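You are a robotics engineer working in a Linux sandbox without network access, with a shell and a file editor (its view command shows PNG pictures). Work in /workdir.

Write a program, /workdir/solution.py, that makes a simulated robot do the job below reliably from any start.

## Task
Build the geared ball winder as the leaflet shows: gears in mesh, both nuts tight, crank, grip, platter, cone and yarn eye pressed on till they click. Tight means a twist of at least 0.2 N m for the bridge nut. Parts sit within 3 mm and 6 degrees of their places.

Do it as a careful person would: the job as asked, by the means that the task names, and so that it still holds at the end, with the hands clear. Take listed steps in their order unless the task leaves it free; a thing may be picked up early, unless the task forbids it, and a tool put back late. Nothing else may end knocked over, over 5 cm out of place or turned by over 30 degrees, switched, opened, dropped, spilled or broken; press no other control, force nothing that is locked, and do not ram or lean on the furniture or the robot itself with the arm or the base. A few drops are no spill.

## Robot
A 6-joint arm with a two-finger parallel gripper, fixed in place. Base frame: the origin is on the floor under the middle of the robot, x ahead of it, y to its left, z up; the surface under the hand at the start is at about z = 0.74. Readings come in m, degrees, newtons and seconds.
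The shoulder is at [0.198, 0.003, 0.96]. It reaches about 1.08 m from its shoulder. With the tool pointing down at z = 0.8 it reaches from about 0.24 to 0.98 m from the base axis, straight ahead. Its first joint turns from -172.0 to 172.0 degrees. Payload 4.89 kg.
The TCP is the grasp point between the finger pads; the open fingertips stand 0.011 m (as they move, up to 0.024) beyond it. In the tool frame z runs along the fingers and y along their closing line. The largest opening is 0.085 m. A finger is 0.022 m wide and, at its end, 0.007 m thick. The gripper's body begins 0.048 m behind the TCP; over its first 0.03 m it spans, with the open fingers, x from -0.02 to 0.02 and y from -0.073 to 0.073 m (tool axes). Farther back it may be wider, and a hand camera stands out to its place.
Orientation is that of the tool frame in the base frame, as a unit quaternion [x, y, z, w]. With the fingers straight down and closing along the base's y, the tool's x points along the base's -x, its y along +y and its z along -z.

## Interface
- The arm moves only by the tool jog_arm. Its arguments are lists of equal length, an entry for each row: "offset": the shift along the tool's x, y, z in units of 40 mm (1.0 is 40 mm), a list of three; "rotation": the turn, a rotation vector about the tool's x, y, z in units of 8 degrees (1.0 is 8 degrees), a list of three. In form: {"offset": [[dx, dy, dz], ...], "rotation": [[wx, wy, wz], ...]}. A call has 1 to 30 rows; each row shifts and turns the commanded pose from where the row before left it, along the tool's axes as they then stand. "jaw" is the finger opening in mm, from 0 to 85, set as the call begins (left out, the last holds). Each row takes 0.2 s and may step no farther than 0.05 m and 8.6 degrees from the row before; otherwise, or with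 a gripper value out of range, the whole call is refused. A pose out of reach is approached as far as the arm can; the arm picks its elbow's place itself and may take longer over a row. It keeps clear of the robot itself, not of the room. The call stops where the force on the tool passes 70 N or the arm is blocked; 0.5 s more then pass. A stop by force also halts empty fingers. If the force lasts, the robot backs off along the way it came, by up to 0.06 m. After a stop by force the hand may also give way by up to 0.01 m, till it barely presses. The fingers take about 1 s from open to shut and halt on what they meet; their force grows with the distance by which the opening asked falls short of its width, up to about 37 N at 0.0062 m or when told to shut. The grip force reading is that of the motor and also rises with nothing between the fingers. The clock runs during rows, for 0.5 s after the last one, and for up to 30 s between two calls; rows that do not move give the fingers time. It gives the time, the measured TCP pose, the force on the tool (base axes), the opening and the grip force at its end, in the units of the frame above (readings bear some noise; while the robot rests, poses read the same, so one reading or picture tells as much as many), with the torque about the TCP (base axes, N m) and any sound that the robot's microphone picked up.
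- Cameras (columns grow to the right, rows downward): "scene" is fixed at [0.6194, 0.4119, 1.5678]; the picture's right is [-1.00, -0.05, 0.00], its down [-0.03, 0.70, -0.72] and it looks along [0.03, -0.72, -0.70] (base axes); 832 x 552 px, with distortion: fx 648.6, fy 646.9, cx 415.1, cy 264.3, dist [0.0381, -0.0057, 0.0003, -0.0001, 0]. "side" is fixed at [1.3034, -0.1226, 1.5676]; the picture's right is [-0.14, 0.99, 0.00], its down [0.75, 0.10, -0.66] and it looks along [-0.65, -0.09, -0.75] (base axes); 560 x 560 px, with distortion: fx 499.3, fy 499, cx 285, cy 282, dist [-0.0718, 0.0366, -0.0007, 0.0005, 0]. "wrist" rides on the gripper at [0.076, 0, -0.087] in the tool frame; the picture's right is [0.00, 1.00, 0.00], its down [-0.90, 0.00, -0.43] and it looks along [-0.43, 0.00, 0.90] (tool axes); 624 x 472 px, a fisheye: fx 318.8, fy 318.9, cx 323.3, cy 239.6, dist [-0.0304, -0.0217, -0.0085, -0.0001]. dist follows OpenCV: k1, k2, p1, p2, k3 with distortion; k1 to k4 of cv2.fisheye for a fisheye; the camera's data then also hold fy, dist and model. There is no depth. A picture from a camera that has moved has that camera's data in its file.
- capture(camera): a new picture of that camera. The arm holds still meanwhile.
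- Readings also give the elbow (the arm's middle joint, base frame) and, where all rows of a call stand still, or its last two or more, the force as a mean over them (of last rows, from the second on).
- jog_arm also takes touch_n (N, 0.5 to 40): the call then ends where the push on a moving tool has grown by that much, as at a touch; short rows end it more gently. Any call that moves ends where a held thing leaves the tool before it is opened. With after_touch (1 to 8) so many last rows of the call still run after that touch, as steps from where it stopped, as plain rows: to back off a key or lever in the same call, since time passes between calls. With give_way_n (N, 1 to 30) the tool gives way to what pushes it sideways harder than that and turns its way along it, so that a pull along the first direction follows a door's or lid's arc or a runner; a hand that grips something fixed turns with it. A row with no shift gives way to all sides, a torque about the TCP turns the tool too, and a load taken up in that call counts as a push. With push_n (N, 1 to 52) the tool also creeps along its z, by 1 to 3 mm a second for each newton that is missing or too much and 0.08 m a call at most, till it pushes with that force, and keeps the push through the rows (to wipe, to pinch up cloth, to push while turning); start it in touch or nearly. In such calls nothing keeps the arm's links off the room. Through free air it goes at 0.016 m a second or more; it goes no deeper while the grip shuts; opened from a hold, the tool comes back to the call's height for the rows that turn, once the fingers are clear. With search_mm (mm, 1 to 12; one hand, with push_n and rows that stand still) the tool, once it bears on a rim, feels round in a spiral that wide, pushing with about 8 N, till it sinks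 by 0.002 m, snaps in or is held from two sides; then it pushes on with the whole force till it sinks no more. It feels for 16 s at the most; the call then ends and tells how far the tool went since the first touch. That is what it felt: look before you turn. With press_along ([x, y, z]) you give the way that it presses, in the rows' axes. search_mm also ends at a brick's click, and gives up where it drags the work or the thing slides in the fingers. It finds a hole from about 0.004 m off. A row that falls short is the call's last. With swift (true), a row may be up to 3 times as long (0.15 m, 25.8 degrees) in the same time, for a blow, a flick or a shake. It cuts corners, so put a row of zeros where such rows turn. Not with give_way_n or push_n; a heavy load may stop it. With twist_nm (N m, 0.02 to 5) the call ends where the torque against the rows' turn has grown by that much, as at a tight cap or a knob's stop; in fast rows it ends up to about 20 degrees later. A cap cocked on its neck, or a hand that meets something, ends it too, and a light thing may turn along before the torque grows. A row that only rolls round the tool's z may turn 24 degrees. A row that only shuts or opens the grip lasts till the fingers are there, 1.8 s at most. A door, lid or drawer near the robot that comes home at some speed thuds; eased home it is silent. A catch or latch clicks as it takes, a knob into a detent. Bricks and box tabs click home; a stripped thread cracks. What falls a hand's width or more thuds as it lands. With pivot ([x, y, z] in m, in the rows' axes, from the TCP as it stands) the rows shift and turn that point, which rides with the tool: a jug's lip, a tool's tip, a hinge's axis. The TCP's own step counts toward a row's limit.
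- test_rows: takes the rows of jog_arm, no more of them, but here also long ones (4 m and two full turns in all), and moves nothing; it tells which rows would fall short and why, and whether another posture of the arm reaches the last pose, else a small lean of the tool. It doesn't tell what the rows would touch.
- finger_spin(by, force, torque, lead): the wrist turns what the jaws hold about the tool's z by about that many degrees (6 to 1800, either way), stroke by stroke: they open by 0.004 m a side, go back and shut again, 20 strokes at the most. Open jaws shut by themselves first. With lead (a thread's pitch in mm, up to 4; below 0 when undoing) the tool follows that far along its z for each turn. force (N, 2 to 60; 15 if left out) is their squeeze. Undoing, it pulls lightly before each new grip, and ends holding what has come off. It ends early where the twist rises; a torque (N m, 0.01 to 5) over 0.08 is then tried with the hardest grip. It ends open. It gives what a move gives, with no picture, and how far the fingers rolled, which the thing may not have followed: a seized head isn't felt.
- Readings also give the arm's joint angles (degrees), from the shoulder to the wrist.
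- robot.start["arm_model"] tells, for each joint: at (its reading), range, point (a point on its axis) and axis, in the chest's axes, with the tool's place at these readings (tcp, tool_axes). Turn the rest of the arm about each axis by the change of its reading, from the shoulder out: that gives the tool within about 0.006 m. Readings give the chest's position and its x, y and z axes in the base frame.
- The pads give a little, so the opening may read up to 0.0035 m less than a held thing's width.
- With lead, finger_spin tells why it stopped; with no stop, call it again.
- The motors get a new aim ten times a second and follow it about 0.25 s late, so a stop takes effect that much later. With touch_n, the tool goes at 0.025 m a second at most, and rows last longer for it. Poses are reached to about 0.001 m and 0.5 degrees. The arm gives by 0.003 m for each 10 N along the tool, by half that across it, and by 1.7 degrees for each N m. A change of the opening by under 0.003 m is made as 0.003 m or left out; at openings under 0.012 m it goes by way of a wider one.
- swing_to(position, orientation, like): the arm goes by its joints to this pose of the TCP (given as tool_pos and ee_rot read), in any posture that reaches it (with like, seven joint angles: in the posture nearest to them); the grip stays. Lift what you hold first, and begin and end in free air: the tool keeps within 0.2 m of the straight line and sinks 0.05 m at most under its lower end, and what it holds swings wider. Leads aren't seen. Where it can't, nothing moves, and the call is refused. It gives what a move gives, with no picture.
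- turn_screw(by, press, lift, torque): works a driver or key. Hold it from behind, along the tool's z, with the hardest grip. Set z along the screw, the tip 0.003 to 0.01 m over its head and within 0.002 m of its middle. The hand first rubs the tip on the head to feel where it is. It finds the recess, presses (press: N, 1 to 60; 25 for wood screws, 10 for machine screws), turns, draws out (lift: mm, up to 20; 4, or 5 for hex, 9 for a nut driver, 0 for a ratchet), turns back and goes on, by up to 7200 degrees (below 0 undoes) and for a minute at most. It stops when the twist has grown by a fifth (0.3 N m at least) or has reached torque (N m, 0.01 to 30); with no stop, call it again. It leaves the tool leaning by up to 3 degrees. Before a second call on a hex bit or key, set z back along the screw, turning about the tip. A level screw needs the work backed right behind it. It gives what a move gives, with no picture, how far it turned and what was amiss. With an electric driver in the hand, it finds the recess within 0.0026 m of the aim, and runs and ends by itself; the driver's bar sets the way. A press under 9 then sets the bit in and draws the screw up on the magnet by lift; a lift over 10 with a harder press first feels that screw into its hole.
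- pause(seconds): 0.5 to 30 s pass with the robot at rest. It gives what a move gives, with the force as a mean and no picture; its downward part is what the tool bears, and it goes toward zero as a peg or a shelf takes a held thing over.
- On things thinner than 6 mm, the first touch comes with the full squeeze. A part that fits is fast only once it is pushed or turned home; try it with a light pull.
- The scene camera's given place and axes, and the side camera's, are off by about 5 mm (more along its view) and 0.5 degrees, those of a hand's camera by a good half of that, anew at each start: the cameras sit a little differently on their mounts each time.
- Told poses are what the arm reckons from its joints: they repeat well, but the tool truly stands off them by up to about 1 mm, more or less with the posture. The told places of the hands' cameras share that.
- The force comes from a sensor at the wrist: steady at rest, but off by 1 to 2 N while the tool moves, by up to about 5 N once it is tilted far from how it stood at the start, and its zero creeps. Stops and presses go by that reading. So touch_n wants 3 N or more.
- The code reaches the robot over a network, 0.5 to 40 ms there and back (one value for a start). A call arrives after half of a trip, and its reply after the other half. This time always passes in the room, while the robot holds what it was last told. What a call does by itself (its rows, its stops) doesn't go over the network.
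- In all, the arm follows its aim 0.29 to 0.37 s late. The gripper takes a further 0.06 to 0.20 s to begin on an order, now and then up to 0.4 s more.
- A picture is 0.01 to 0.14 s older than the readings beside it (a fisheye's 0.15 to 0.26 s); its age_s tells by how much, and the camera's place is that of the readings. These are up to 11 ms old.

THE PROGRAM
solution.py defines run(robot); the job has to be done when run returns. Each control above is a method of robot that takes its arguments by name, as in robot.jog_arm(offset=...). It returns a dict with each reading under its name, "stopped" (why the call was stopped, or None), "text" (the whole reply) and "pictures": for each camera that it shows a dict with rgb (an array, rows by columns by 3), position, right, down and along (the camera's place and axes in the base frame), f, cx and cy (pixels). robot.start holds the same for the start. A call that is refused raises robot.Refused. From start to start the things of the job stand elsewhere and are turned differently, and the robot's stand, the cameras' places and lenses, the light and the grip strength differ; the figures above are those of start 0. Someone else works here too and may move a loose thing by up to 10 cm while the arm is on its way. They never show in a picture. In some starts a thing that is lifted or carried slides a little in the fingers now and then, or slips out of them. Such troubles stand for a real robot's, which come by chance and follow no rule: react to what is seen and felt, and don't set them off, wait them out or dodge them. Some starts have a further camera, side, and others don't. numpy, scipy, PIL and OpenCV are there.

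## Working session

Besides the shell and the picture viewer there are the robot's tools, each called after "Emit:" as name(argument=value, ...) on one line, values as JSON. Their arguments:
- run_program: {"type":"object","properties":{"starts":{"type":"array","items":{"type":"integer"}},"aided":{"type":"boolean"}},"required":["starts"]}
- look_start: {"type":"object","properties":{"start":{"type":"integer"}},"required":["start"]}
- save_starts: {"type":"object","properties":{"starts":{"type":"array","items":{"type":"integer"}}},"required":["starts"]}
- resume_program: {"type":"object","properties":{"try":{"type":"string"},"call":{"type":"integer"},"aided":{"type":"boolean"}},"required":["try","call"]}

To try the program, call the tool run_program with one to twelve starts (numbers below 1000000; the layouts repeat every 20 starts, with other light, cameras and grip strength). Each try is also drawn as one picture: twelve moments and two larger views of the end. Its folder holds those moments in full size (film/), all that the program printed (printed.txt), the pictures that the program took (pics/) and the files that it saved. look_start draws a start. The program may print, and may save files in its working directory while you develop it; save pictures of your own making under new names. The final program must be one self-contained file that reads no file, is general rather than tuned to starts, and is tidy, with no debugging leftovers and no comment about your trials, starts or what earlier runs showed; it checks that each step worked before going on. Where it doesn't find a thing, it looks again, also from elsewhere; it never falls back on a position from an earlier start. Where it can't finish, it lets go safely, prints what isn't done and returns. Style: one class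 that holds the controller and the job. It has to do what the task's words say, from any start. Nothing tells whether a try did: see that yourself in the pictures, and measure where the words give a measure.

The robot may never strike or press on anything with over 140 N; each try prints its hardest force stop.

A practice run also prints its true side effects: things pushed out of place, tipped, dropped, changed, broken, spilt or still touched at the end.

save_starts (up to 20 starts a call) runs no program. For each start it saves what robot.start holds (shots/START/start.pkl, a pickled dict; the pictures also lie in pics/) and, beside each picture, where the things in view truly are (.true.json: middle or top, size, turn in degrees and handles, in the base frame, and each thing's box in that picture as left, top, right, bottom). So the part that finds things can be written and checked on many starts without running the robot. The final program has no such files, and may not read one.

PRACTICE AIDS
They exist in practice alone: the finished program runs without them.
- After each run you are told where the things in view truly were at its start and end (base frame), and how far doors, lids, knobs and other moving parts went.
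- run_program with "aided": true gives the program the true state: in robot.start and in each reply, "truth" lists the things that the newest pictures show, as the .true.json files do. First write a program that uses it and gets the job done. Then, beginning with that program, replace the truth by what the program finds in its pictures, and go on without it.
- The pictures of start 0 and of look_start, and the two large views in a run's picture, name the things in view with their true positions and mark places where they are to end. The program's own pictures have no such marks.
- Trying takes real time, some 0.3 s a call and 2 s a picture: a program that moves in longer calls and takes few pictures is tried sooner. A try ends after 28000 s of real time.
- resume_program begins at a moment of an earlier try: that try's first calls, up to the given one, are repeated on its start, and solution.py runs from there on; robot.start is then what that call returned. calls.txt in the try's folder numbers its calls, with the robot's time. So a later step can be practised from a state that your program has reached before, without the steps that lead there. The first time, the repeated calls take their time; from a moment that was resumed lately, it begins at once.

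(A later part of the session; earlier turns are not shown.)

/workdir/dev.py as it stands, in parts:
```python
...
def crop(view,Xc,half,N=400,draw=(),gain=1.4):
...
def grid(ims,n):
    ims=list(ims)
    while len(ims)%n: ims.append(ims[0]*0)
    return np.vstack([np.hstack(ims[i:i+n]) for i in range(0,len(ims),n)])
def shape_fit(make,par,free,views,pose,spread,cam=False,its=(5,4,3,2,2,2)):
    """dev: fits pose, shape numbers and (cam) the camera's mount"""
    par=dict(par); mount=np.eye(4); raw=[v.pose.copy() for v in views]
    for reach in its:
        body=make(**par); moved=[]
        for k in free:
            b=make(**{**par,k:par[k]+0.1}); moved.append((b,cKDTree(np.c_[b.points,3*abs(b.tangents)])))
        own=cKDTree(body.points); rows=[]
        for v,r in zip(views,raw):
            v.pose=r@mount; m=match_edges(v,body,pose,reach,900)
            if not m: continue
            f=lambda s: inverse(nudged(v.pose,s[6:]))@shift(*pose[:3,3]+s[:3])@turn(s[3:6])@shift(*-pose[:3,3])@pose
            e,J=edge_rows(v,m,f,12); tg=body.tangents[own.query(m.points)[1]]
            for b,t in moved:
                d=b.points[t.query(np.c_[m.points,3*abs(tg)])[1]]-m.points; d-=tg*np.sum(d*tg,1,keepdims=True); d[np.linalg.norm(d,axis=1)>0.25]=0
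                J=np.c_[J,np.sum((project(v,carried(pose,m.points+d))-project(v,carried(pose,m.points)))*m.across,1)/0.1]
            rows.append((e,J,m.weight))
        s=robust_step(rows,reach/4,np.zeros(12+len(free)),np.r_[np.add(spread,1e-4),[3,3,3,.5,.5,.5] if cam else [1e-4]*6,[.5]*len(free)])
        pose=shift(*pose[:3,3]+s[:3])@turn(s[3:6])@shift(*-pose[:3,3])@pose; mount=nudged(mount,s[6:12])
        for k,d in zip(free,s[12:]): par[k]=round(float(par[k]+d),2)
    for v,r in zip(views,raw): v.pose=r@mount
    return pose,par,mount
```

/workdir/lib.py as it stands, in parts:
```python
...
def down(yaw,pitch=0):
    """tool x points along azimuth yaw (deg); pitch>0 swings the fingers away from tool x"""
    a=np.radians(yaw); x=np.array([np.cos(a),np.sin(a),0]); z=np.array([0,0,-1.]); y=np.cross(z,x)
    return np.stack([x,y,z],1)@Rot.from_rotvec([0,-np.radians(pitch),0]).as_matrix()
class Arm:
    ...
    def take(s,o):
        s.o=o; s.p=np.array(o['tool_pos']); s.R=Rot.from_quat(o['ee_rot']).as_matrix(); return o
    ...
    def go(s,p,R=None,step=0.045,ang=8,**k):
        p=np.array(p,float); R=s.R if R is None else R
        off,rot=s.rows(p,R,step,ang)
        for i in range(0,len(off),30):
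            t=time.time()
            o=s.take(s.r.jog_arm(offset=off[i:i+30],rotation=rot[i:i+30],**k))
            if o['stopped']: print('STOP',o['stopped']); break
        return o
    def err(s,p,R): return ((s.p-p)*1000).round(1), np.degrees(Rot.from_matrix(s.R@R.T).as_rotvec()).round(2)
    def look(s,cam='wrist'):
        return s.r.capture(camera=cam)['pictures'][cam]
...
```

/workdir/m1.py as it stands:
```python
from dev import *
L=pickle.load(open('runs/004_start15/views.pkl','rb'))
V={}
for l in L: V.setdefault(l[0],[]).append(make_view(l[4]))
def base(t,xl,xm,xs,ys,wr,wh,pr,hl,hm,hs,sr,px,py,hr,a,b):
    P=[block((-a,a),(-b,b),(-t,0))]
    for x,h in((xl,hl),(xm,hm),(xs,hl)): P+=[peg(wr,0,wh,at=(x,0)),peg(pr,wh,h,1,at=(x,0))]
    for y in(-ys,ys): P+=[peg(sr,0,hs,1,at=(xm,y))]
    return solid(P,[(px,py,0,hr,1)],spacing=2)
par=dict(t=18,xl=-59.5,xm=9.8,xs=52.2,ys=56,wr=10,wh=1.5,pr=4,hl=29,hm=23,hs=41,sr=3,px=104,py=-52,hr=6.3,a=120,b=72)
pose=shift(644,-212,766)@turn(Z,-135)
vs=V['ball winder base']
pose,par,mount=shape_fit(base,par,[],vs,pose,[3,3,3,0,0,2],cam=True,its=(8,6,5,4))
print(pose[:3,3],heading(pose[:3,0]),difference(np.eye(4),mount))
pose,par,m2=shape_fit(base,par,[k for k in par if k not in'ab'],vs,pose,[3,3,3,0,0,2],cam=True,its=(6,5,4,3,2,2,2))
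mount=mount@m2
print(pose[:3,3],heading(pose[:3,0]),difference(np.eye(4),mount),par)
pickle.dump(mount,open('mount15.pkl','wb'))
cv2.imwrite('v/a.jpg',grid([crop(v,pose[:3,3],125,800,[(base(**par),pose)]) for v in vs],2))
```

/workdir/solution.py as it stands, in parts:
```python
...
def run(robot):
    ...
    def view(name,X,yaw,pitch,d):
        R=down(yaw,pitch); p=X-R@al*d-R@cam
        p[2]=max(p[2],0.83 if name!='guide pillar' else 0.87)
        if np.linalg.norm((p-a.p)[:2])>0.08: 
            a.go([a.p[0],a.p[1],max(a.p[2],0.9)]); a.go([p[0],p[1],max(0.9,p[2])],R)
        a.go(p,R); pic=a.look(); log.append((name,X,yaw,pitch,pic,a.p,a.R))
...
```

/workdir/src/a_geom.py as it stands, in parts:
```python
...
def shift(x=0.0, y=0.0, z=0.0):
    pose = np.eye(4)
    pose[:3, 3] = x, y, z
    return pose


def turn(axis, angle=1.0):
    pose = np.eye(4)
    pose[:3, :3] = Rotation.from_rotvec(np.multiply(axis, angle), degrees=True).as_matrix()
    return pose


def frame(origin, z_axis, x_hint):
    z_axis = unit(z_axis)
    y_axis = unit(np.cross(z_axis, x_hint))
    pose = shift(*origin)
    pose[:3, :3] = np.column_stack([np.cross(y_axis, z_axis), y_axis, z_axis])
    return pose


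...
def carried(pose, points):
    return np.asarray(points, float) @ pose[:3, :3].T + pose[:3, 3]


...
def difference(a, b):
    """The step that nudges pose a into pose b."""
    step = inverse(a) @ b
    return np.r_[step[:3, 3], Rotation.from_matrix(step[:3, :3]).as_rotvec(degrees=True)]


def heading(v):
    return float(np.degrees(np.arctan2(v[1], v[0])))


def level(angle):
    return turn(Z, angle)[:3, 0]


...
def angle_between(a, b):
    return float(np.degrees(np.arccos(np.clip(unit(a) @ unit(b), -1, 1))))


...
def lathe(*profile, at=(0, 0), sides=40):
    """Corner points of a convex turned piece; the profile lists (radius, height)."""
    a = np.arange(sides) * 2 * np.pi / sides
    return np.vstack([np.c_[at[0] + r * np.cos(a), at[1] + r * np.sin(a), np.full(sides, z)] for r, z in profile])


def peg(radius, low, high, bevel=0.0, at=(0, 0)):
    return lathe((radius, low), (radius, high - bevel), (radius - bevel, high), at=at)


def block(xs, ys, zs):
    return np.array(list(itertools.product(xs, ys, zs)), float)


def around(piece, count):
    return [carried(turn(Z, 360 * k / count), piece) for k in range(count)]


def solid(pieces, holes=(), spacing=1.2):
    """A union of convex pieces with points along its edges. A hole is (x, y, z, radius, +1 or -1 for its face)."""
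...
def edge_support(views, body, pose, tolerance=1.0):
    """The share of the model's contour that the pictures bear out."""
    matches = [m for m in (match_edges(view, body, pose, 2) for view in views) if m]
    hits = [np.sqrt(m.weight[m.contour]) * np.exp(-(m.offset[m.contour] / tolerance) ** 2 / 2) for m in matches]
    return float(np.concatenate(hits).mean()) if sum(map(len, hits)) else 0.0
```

View /workdir/v/a.jpg

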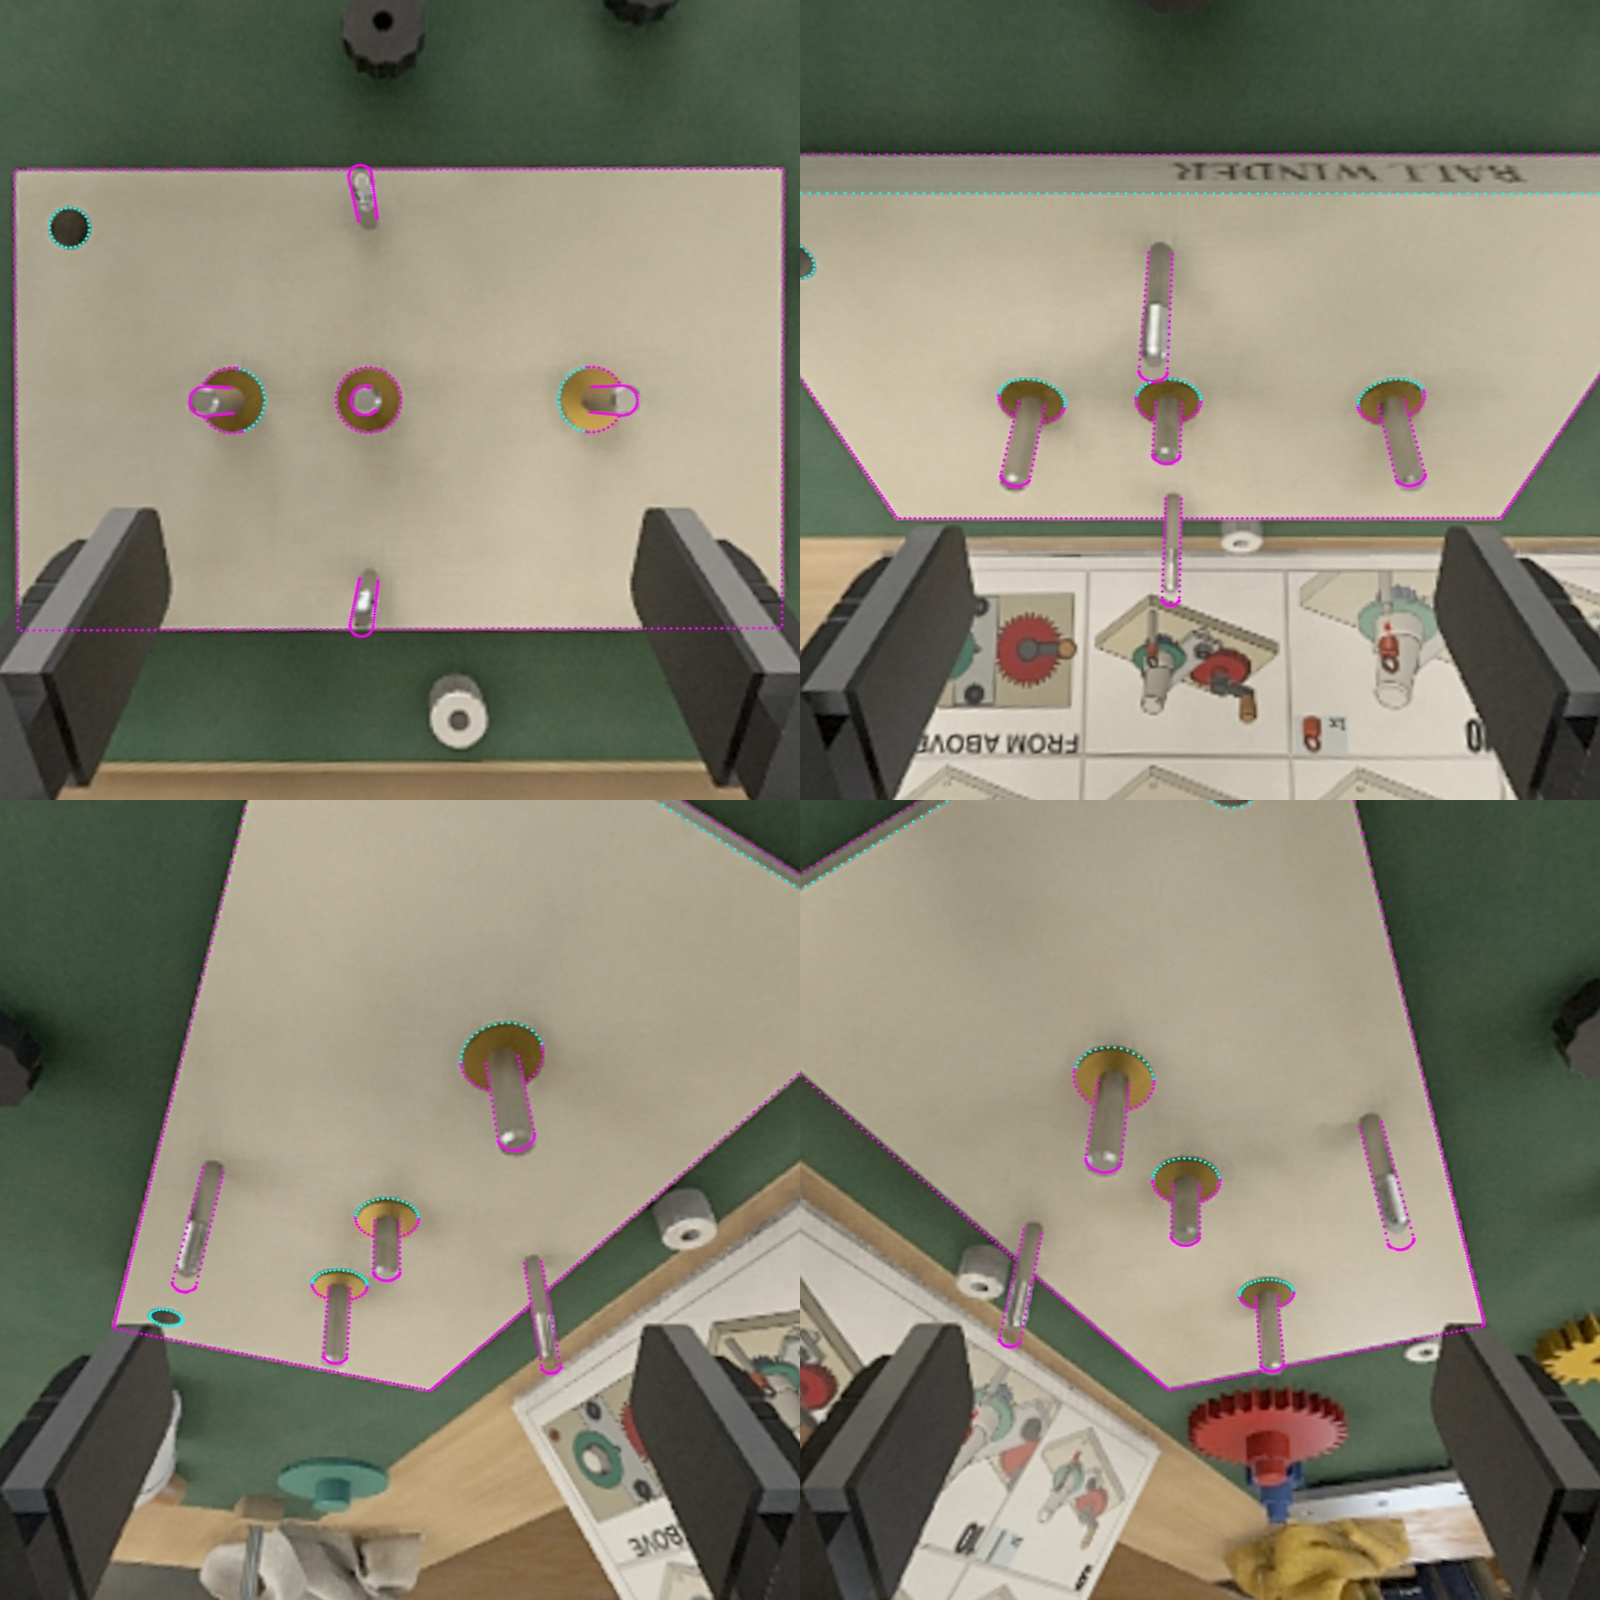

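```bash
cd /workdir; cat > m2.py <<'E'
from dev import *
exec(open('m1.py').read().split("par=dict")[0])
par=dict(t=20,xl=-59.7,xm=9.8,xs=52.3,ys=56,wr=10,wh=1.,pr=4,hl=31,hm=22,hs=38.5,sr=3,px=103,py=-54,hr=6.3,a=120,b=72)
pose=shift(643.5,-212,768)@turn(Z,-135)
vs=V['ball winder base']
mount=pickle.load(open('mount15.pkl','rb'))
for v in vs: v.pose=v.pose@mount
pose,par,m2=shape_fit(base,par,[k for k in par],vs,pose,[3,3,3,0,0,2],cam=True,its=(4,3,3,2,2,2))
mount=mount@m2
print(pose[:3,3],heading(pose[:3,0]),difference(np.eye(4),mount),par)
pickle.dump(mount,open('mount15b.pkl','wb'))
for n in V:
    if 'base' not in n:
        for v in V[n]: v.pose=v.pose@mount
def gearp(n,root,tip,w0,w1,w2,h):
    p=n*1.5
    tooth=np.vstack([block((r,),(-w,w),(0,h)) for r,w in((root-0.5,w0),(p,w1),(tip,w2))])
    return [lathe((root,0),(root,h),sides=60)]+around(tooth,n)
def lg(root,tip,w0,w1,w2,h,r1,h1,r2,h2): return solid(gearp(30,root,tip,w0,w1,w2,h)+[peg(r1,h,h1),peg(r2,h1,h2,0.7)])
def sg(root,tip,w0,w1,w2,h,r1,h1,r2,h2): return solid(gearp(12,root,tip,w0,w1,w2,h)+[peg(r1,h,h1),peg(r2,h1,h2,0.7)])
def mg(root,tip,w0,w1,w2,h,hr): return solid(gearp(16,root,tip,w0,w1,w2,h),[(0,0,h,hr,1)])
def br(a,b,h,ys,r0,r1): return solid([block((-a,a),(-b,b),(0,h))],[(0,0,h,r0,1),(0,ys,h,r1,1),(0,-ys,h,r1,1)])
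def sp(r,h,hr): return solid([peg(r,0,h)],[(0,0,h,hr,1)])
def pil(r,h1,r2,h,b,hb,off): return solid([peg(r,0,h1),peg(r2,h1,h,1),block((-b,b),(-b,b),(-2,hb))])
def crank(r,h,bv,L,w,ha,pr,hp): return solid([peg(r,0,h,bv),np.vstack([block((0,),(-w,w),(0,ha)),peg(w,0,ha,at=(L,0))]),peg(pr,ha,hp,1,at=(L,0))])
def plat(r,h,r1,h1): return solid([lathe((r,0),(r,h),sides=60),peg(r1,h,h1,0.7)])
def grip(r0,r1,h1,r2,h,hr): return solid([lathe((r0,0),(r1,h1),(r2,h))],[(0,0,0,hr,-1)])
def eye(r,h,R,t,zc,hr):
    ring=[carried(shift(z=zc)@turn(Y,a),np.vstack([carried(turn(Y,b)@shift(R)@turn(Z,0),lathe((t,0),sides=12)) for b in(0,22.5)])) for a in np.arange(16)*22.5]
    return solid([peg(r,0,h)]+ring,[(0,0,0,hr,-1)])
def cone(r,h,bv,hr,z0,lean,ra,rb,L1,rc,L2,rd,L3):
    F=shift(z=z0)@turn(Y,lean)
    return solid([peg(r,0,h,bv),carried(F,lathe((ra,0),(rb,L1))),carried(F,lathe((rb,L1),(rc,L2),(rd,L3)))],[(0,0,0,hr,-1)])
up=lambda x,y,yaw,z=748: shift(x,y,z)@turn(Z,yaw)
S=[2,2,2,0,0,3]
J={'large gear':(lg,dict(root=41,tip=47.5,w0=2,w1=1.7,w2=.7,h=12,r1=13,h1=26,r2=8.5,h2=36),up(845,-95,-135),S),
'middle gear':(mg,dict(root=20.2,tip=26.5,w0=2,w1=1.7,w2=.7,h=12,hr=4.3),up(699,12,-132),S),
'small gear':(sg,dict(root=14,tip=20.5,w0=2,w1=1.7,w2=.7,h=12,r1=11,h1=26,r2=7,h2=36),up(919,-55,-46),S),
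'gear bridge':(br,dict(a=27,b=69,h=8,ys=56,r0=4.5,r1=3.5),up(923,32,-135,756),S),
'bridge spacer':(sp,dict(r=9,h=15,hr=3.3),up(731,-272,0),S),
'guide pillar':(pil,dict(r=6,h1=73,r2=4,h=85,b=16,hb=14,off=0),up(407,-541,-135,750),S),
'bridge nut':(sp,dict(r=13,h=16,hr=3),up(554,-130,0),S),
'winder crank':(crank,dict(r=15,h=17,bv=1.5,L=53,w=9,ha=11,pr=4,hp=26),up(292,-348,69)@shift(23.5)@turn(Z,180),S),
'cone platter':(plat,dict(r=40,h=5,r1=13,h1=21),up(487,-505,0),S)}
ims=[]
if __name__=='__main__':
  for n,(mk,par,pose,S) in J.items():
    pose,par,_=shape_fit(mk,par,[],V[n],pose,S,its=(6,4))
    pose,par,_=shape_fit(mk,par,list(par),V[n],pose,S)
    print(n,pose[:3,3],round(heading(pose[:3,0]),1),par,round(edge_support(V[n],mk(**par),pose),2))
    b=mk(**par); ims+=[crop(v,carried(pose,b.middle),b.radius*1.1,400,[(b,pose)]) for v in V[n][1::2]]
  cv2.imwrite('v/a.jpg',grid(ims,5))
E
time python3 m2.py
```

```text
[ 642.85 -211.76  769.49] -135.07381668408846 [-0.56 -0.41  3.98 -0.15  0.09  0.2 ] {'t': 17.37, 'xl': -59.86, 'xm': 9.88, 'xs': 52.49, 'ys': 56.12, 'wr': 10.23, 'wh': 0.49, 'pr': 3.99, 'hl': 31.64, 'hm': 22.22, 'hs': 37.2, 'sr': 2.9, 'px': 103.08, 'py': -54.05, 'hr': 6.23, 'a': 120.19, 'b': 72.14}
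large gear [844.14 -94.78 749.6 ] -135.1 {'root': 41.39, 'tip': 47.17, 'w0': 2.05, 'w1': 1.85, 'w2': 0.79, 'h': 11.51, 'r1': 12.92, 'h1': 25.62, 'r2': 8.0, 'h2': 37.62} 0.86
middle gear [697.49  11.9  749.45] -132.7 {'root': 20.38, 'tip': 26.28, 'w0': 2.06, 'w1': 1.83, 'w2': 0.82, 'h': 11.47, 'hr': 4.38} 0.91
small gear [918.45 -54.52 749.66] -46.4 {'root': 14.57, 'tip': 20.35, 'w0': 2.09, 'w1': 1.89, 'w2': 0.61, 'h': 11.35, 'r1': 11.03, 'h1': 25.47, 'r2': 6.52, 'h2': 35.8} 0.76
gear bridge [921.4   32.43 757.61] -135.3 {'a': 26.93, 'b': 69.18, 'h': 7.61, 'ys': 55.65, 'r0': 4.54, 'r1': 3.41} 0.71
bridge spacer [ 729.75 -271.84  749.74] -0.7 {'r': 9.01, 'h': 13.67, 'hr': 3.3} 0.88
guide pillar [ 405.73 -540.66  752.05] -135.2 {'r': 5.96, 'h1': 72.77, 'r2': 3.98, 'h': 83.78, 'b': 15.86, 'hb': 14.83, 'off': 0.0} 0.8
bridge nut [ 553.17 -129.74  749.06] 1.0 {'r': 13.27, 'h': 15.69, 'hr': 3.15} 0.37
winder crank [ 299.6  -325.92  748.46] -110.8 {'r': 15.04, 'h': 16.35, 'bv': 1.73, 'L': 51.92, 'w': 8.49, 'ha': 9.99, 'pr': 3.81, 'hp': 25.83} 0.73
cone platter [ 486.49 -505.35  750.  ] 0.8 {'r': 39.94, 'h': 3.86, 'r1': 12.95, 'h1': 19.65} 0.84
real	0m20.056s
user	0m25.429s
sys	0m6.212s
```

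View /workdir/v/a.jpg

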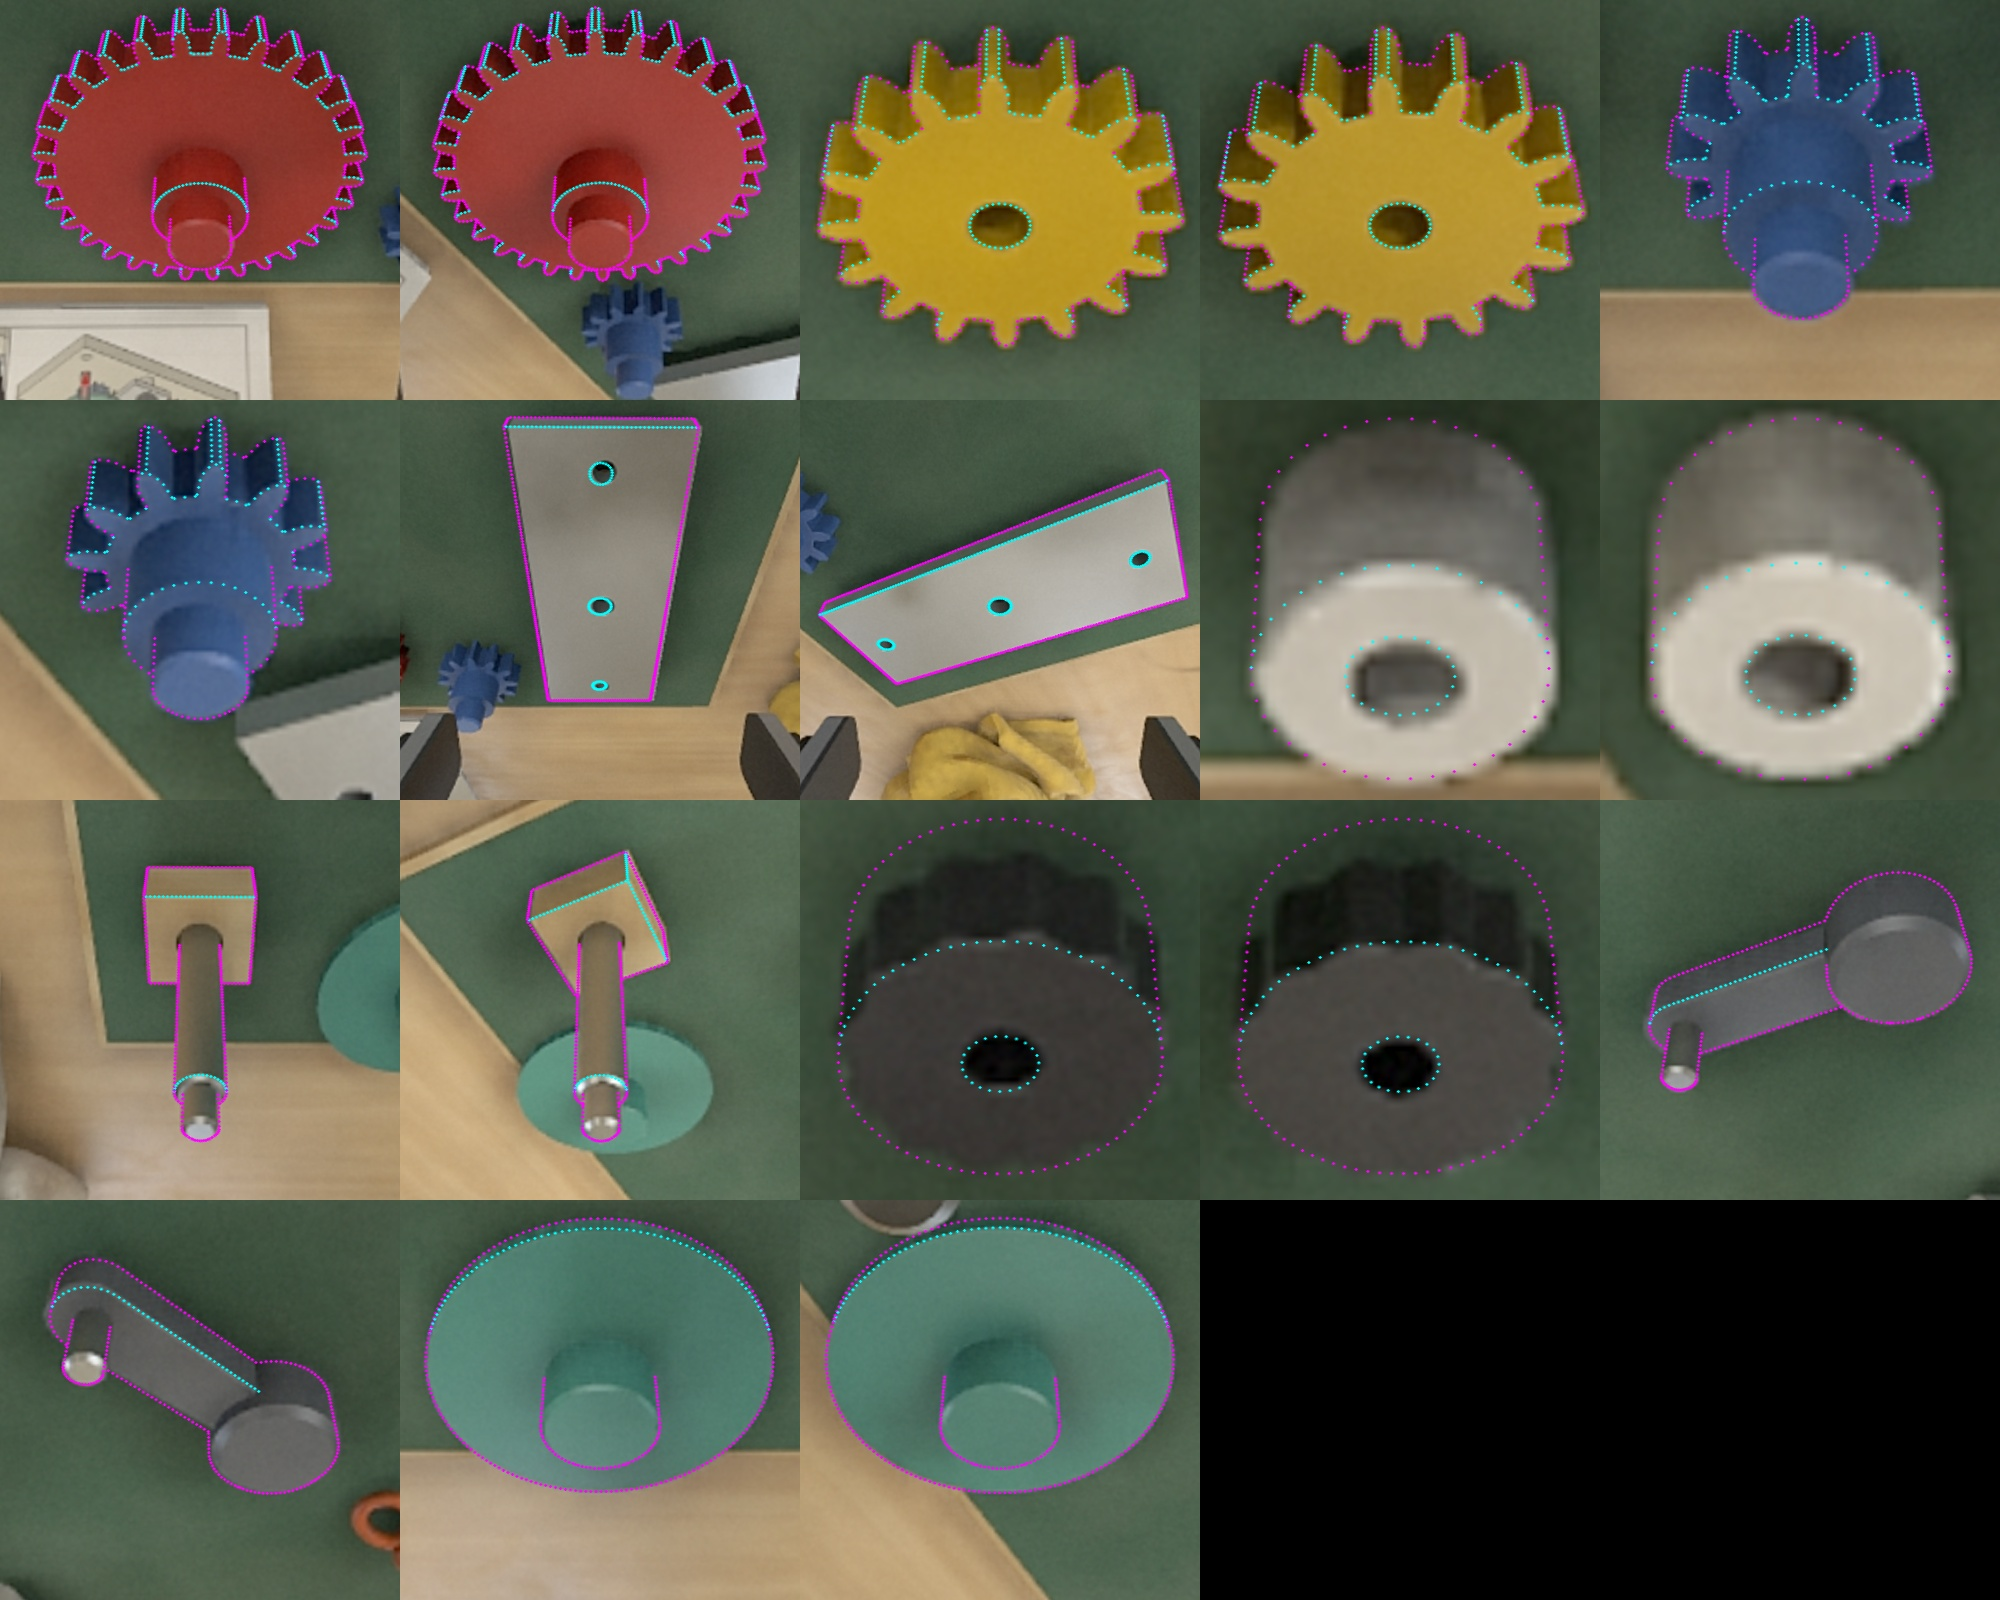

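```bash
cd /workdir; cat > m3.py <<'E'
__name__='x'
exec(open('m2.py').read())
def lying(c,head,tilt,xh,mid):
    a=level(head)*np.sin(np.radians(tilt))+Z*np.cos(np.radians(tilt))
    return frame(c,a,level(xh))@shift(*-np.array(mid))
def nut(r,r2,h0,h,hr,rc):
    a=np.arange(12)*30
    fl=[carried(turn(Z,b),lathe((r,h0),(r,h),sides=6)) for b in(0,30)]
    return solid([lathe((r2,h0),(r2,h),sides=24),*fl,peg(rc,0,h0)],[(0,0,h,hr,1)])
S=[2,2,2,5,5,5]
J={'crank grip':(grip,dict(r0=9,r1=13,h1=30,r2=10,h=38,hr=4.2),lying((382,-448,761),86,85,0,(0,0,19)),S),
'winding cone':(cone,dict(r=23,h=24,bv=1.5,hr=13.2,z0=22,lean=10,ra=21,rb=15.5,L1=55,rc=17,L2=59,rd=14,L3=63),lying((439,-354,771),41,89,130,(3,0,43.5)),S),
'yarn eye':(eye,dict(r=9,h=16,R=7.3,t=2.2,zc=24.5,hr=4.2),lying((327,-273,757),-102,109,-13,(0,0,17)),S),
'bridge nut':(nut,dict(r=13.6,r2=12.8,h0=4,h=16,hr=3.1,rc=7),up(553.2,-129.7,104,749),[2,2,2,0,0,10])}
for n,(mk,par,pose,S) in J.items():
    pose,par,_=shape_fit(mk,par,[],V[n],pose,S,its=(8,6,4))
    pose,par,_=shape_fit(mk,par,list(par),V[n],pose,S,its=(6,5,4,3,3,2,2,2))
    b=mk(**par)
    print(n,carried(pose,b.middle),b.corners.max(0)-b.corners.min(0),round(heading(pose[:3,0]),1),round(angle_between(pose[:3,2],Z),1),par,round(edge_support(V[n],mk(**par),pose),2),carried(pose,b.corners)[:,2].min())
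    ims+=[crop(v,carried(pose,b.middle),b.radius*1.15,400,[(b,pose)]) for v in V[n]]
cv2.imwrite('v/a.jpg',grid(ims,4))
E
time python3 m3.py
```

```text
[ 642.85 -211.76  769.49] -135.07381668408846 [-0.56 -0.41  3.98 -0.15  0.09  0.2 ] {'t': 17.37, 'xl': -59.86, 'xm': 9.88, 'xs': 52.49, 'ys': 56.12, 'wr': 10.23, 'wh': 0.49, 'pr': 3.99, 'hl': 31.64, 'hm': 22.22, 'hs': 37.2, 'sr': 2.9, 'px': 103.08, 'py': -54.05, 'hr': 6.23, 'a': 120.19, 'b': 72.14}
crank grip [ 382.02 -448.99  759.73] [26.24 26.24 35.08] -3.9 84.7 {'r0': 9.57, 'r1': 13.12, 'h1': 27.9, 'r2': 10.98, 'h': 35.08, 'hr': 4.2} 0.91 747.6222549356241
winding cone [ 439.61 -354.29  770.22] [51.75 46.18 86.92] 129.2 89.0 {'r': 23.09, 'h': 24.35, 'bv': 3.01, 'hr': 13.31, 'z0': 21.36, 'lean': 10.92, 'ra': 20.1, 'rb': 16.59, 'L1': 55.17, 'rc': 17.57, 'L2': 60.22, 'rd': 15.21, 'L3': 63.83} 0.85 748.0249398638108
yarn eye [ 326.74 -273.1   756.  ] [19.92 17.98 34.07] -12.5 108.3 {'r': 8.99, 'h': 14.3, 'R': 7.9, 't': 2.06, 'zc': 24.11, 'hr': 4.17} 0.86 748.3192561240239
bridge nut [ 553.25 -129.76  757.09] [27.72 27.72 15.28] 94.8 0.0 {'r': 13.86, 'r2': 12.88, 'h0': 4.76, 'h': 15.28, 'hr': 3.14, 'rc': 7.0} 0.57 749.446817530948
real	0m14.584s
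user	0m20.679s
sys	0m2.571s
```

View /workdir/v/a.jpg

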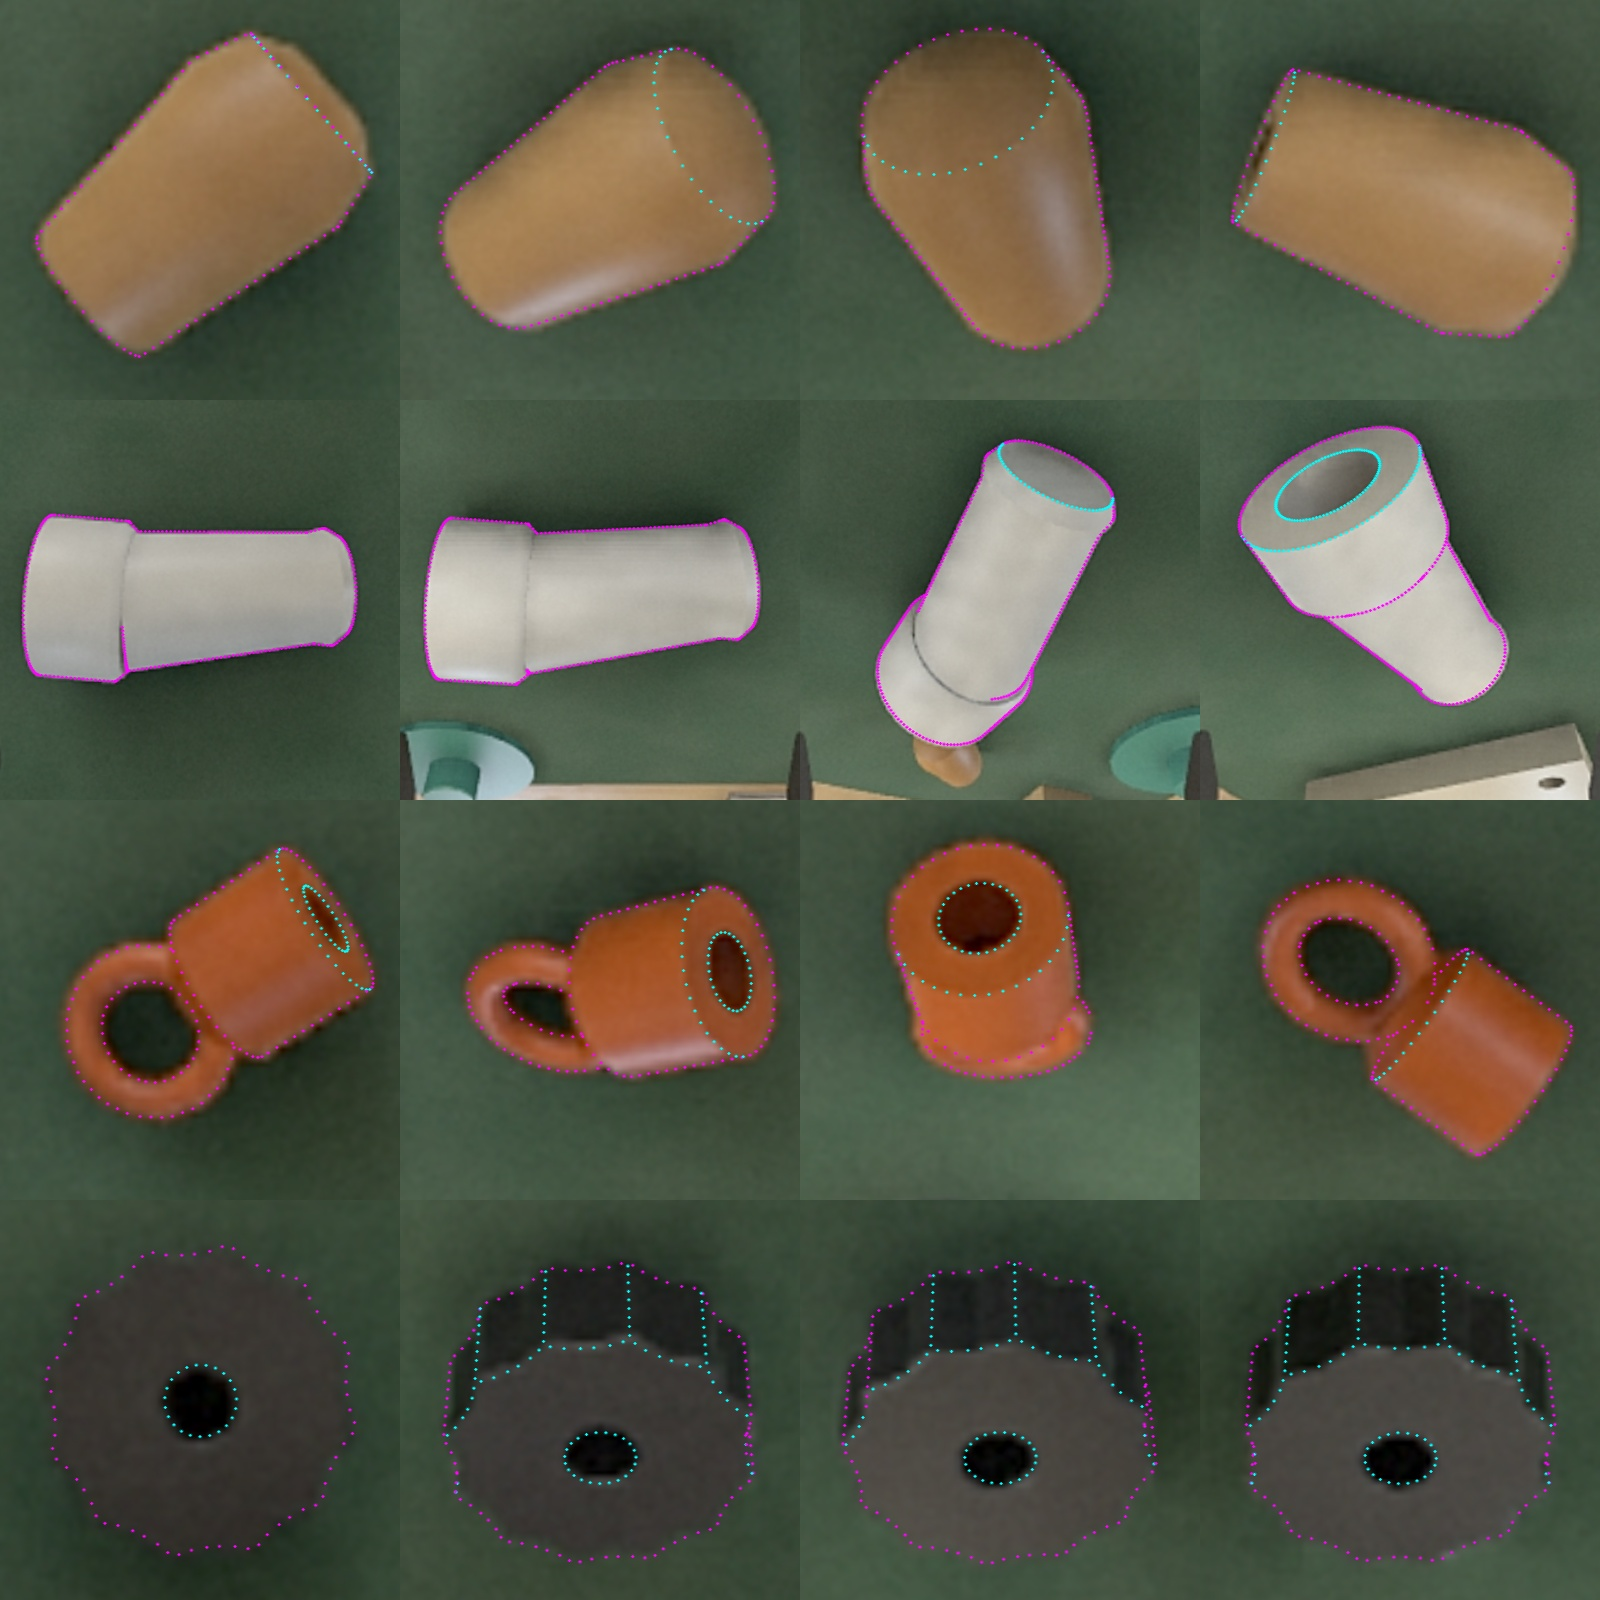

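```bash
cd /workdir
cat > solution.py <<'E'
import sys; sys.path.insert(0,'/workdir')
from lib import *
def run(robot):
    a=Arm(robot); R=down(135); p=np.array([0.47,-0.22,0.85])
    def show(t,o=None): o=o or a.o; print(t,a.err(p,R),o['contact_force'],o['finger_gap'],o['finger_force'],o['clock'],o['stopped'])
    def rel(d,n=1,**k): return a.take(robot.jog_arm(offset=[[x/40 for x in d]]*n,rotation=[[0,0,0]]*n,**k))
    a.go(p,R); show('go')
    for i in range(2): rel([0,0,0]); show('zero')
    for i in range(4): rel([0,0,0.2]); show('z+.2')
    for i in range(3): rel([0,0.3,0]); show('y+.3')
    for i in range(3): a.go(p,R); show('go')
    for i in range(3):
        rel([30,0,0]); rel([-30,0,0]); show('there and back')
    pics=[]
    for g in (85,60,40,25,12,0):
        rel([0,0,0],jaw=g); show(f'jaw {g}'); pics.append((a.look(),a.o))
        a.go([p[0],p[1],0.785],R)
        o=rel([0,0,2],20,touch_n=4); show('touch'); 
        if g==85: print(o['text'])
        rel([0,0,0],3); show('zero')
        rel([0,0,1]); show('+1')
        a.go(p,R); show('up')
    a.go([p[0],p[1],0.778],R)
    o=rel([0,0,0],10,push_n=10); print(o['text'])
    o=rel([0,0,0],10,push_n=25); show('push25')
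    rel([0,0,0],3); show('zero')
    rel([0,0,-10]); show('-10')
    a.go(p,R); show('up')
    pickle.dump(pics,open('fingers.pkl','wb'))
E
```

```text
(no output)
```

Emit:
run_program(starts=[15])

```text
start 15: the program ran to its end; ended at 77 s after 67 calls; force stops 0; side effects: none; picture: runs/005_start15/film.png
truly, at the start (base frame, m): large gear middle [0.845, -0.095, 0.766], turned -135.0 degrees; middle gear middle [0.699, 0.012, 0.754], turned -132.0 degrees; small gear middle [0.919, -0.055, 0.766], turned -46.0 degrees; gear bridge middle [0.923, 0.032, 0.76], turned -135.0 degrees; bridge spacer middle [0.731, -0.272, 0.755], turned -99.0 degrees; bridge spacer middle [0.717, -0.075, 0.755], turned 7.0 degrees; guide pillar middle [0.407, -0.541, 0.792], turned -135.0 degrees; bridge nut middle [0.554, -0.13, 0.756], turned -56.0 degrees; bridge nut middle [0.602, -0.056, 0.756], turned 104.0 degrees; winder crank middle [0.292, -0.348, 0.761], turned 69.0 degrees; crank grip middle [0.383, -0.448, 0.76], turned -167.0 degrees; cone platter middle [0.487, -0.505, 0.758], turned -150.0 degrees; winding cone middle [0.44, -0.354, 0.77], turned 130.0 degrees; yarn eye middle [0.328, -0.273, 0.756], turned -13.0 degrees; ball winder base middle [0.644, -0.212, 0.777], turned -135.0 degrees; ball winder kit board middle [0.612, -0.18, 0.753], turned -135.0 degrees
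truly, at the end (base frame, m): large gear middle [0.845, -0.095, 0.766], turned -135.0 degrees; middle gear middle [0.699, 0.012, 0.754], turned -132.0 degrees; small gear middle [0.919, -0.055, 0.766], turned -46.0 degrees; gear bridge middle [0.923, 0.032, 0.76], turned -135.0 degrees; bridge spacer middle [0.731, -0.272, 0.755], turned -99.0 degrees; bridge spacer middle [0.717, -0.075, 0.755], turned 7.0 degrees; guide pillar middle [0.407, -0.541, 0.792], turned -135.0 degrees; bridge nut middle [0.554, -0.13, 0.756], turned -56.0 degrees; bridge nut middle [0.603, -0.056, 0.756], turned 104.0 degrees; winder crank middle [0.292, -0.348, 0.761], turned 69.0 degrees; crank grip middle [0.383, -0.448, 0.76], turned -167.0 degrees; cone platter middle [0.487, -0.505, 0.758], turned -150.0 degrees; winding cone middle [0.44, -0.354, 0.77], turned 130.0 degrees; yarn eye middle [0.328, -0.273, 0.756], turned -13.0 degrees; ball winder kit board middle [0.612, -0.18, 0.753], turned -135.0 degrees; ball winder base middle [0.644, -0.212, 0.777], turned -135.0 degrees
ng as the tool got
zero (array([  0.8,  -0.4, -77.4]), array([0.  , 0.  , 0.08])) [0.2, -0.7, 0.1] 0.0253 0.0 49.5 None
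+1 (array([  0.8,  -0.4, -77.4]), array([0.  , 0.  , 0.08])) [0.1, -0.2, 2.6] 0.0253 0.0 50.4 None
up (array([-0.3,  0.1, -1.3]), array([-0.04, -0.11,  0.08])) [0.0, 0.2, -0.7] 0.0253 0.1 51.5 None
jaw 12 (array([-0.2,  0.1, -1.2]), array([0.  , 0.  , 0.08])) [0.1, 0.1, -1.0] 0.0123 0.1 52.8 None
touch (array([  0.3,  -0.3, -77.1]), array([0.  , 0.  , 0.08])) [0.0, -0.1, 0.3] 0.0123 0.0 56.1 stopped in row 8: the force on the tool changed by as much as was asked; the commanded pose now lies on the row's line, as far along as the tool got
zero (array([  0.2,  -0.3, -77.1]), array([0.  , 0.  , 0.08])) [0.0, 0.3, 0.1] 0.0123 0.1 57.4 None
+1 (array([  0.2,  -0.3, -77.2]), array([0.  , 0.  , 0.08])) [-0.4, 0.8, 2.6] 0.0123 0.0 58.3 None
up (array([-0.8,  0.7, -1.4]), array([-0.04, -0.11,  0.08])) [0.8, -0.5, -0.8] 0.0123 0.2 59.4 None
jaw 0 (array([-0.8,  0.5, -1.3]), array([-0.04, -0.11, -0.28])) [0.5, -0.6, -1.0] 0.0 32.5 60.6 None
touch (array([  0.4,   0.2, -77.5]), array([-0.04, -0.11,  0.23])) [0.1, -0.5, 0.1] 0.0 34.1 64.0 stopped in row 9: the force on the tool changed by as much as was asked; the commanded pose now lies on the row's line, as far along as the tool got
zero (array([  0.4,   0.2, -77.5]), array([-0.04, -0.11,  0.23])) [0.2, -0.4, -0.3] 0.0 32.1 65.3 None
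+1 (array([  0.4,   0.2, -77.6]), array([-0.04, -0.11,  0.23])) [-0.2, -0.2, 2.1] 0.0 34.9 66.2 None
up (array([ 0. , -0.8, -1.2]), array([-0.19, -0.17,  0.23])) [0.2, -0.4, -0.7] 0.0 32.0 67.2 None
clock: 71.0
tool_pos: [0.4702, -0.2192, 0.7724]
ee_rot: [0.385, 0.923, 0.002, -0.002]
contact_force: [-2.4, 1.9, 8.3]
mean force: [-2.18, 1.57, 7.97]
torque: [-0.03, -0.08, 0.01]
finger_gap: 0.0
finger_force: 33.5
joint angles: [-44.9, 21.2, 0.0, 129.3, 150.2, 89.9, 0.5]
elbow: [0.1741, -0.104, 1.356]
joints allow a turn about the tool's z of: [170.0, -170.0]
chest position: [-0.0001, 0.0001, 0.96]
chest axes: [[1.0, 0.0, 0.0002], [0.0, 1.0, -0.0001], [-0.0002, 0.0001, 1.0]]
push25 (array([  0.2,   0.8, -77.7]), array([ 0.15,  0.06, -0.28])) [-5.4, 4.9, 24.9] 0.0 33.9 73.7 None
zero (array([  0.2,   0.8, -77.7]), array([ 0.15,  0.06, -0.28])) [-5.3, 4.8, 24.9] 0.0 33.9 75.0 None
-10 (array([  0.2,   0.8, -77.6]), array([ 0.15,  0.06, -0.28])) [-0.5, 0.2, 0.8] 0.0 34.2 75.9 None
up (array([-0.3, -0.3,  1.1]), array([ 0.11, -0.04,  0.08])) [0.1, -0.5, -0.9] 0.0 32.1 77.2 None
```

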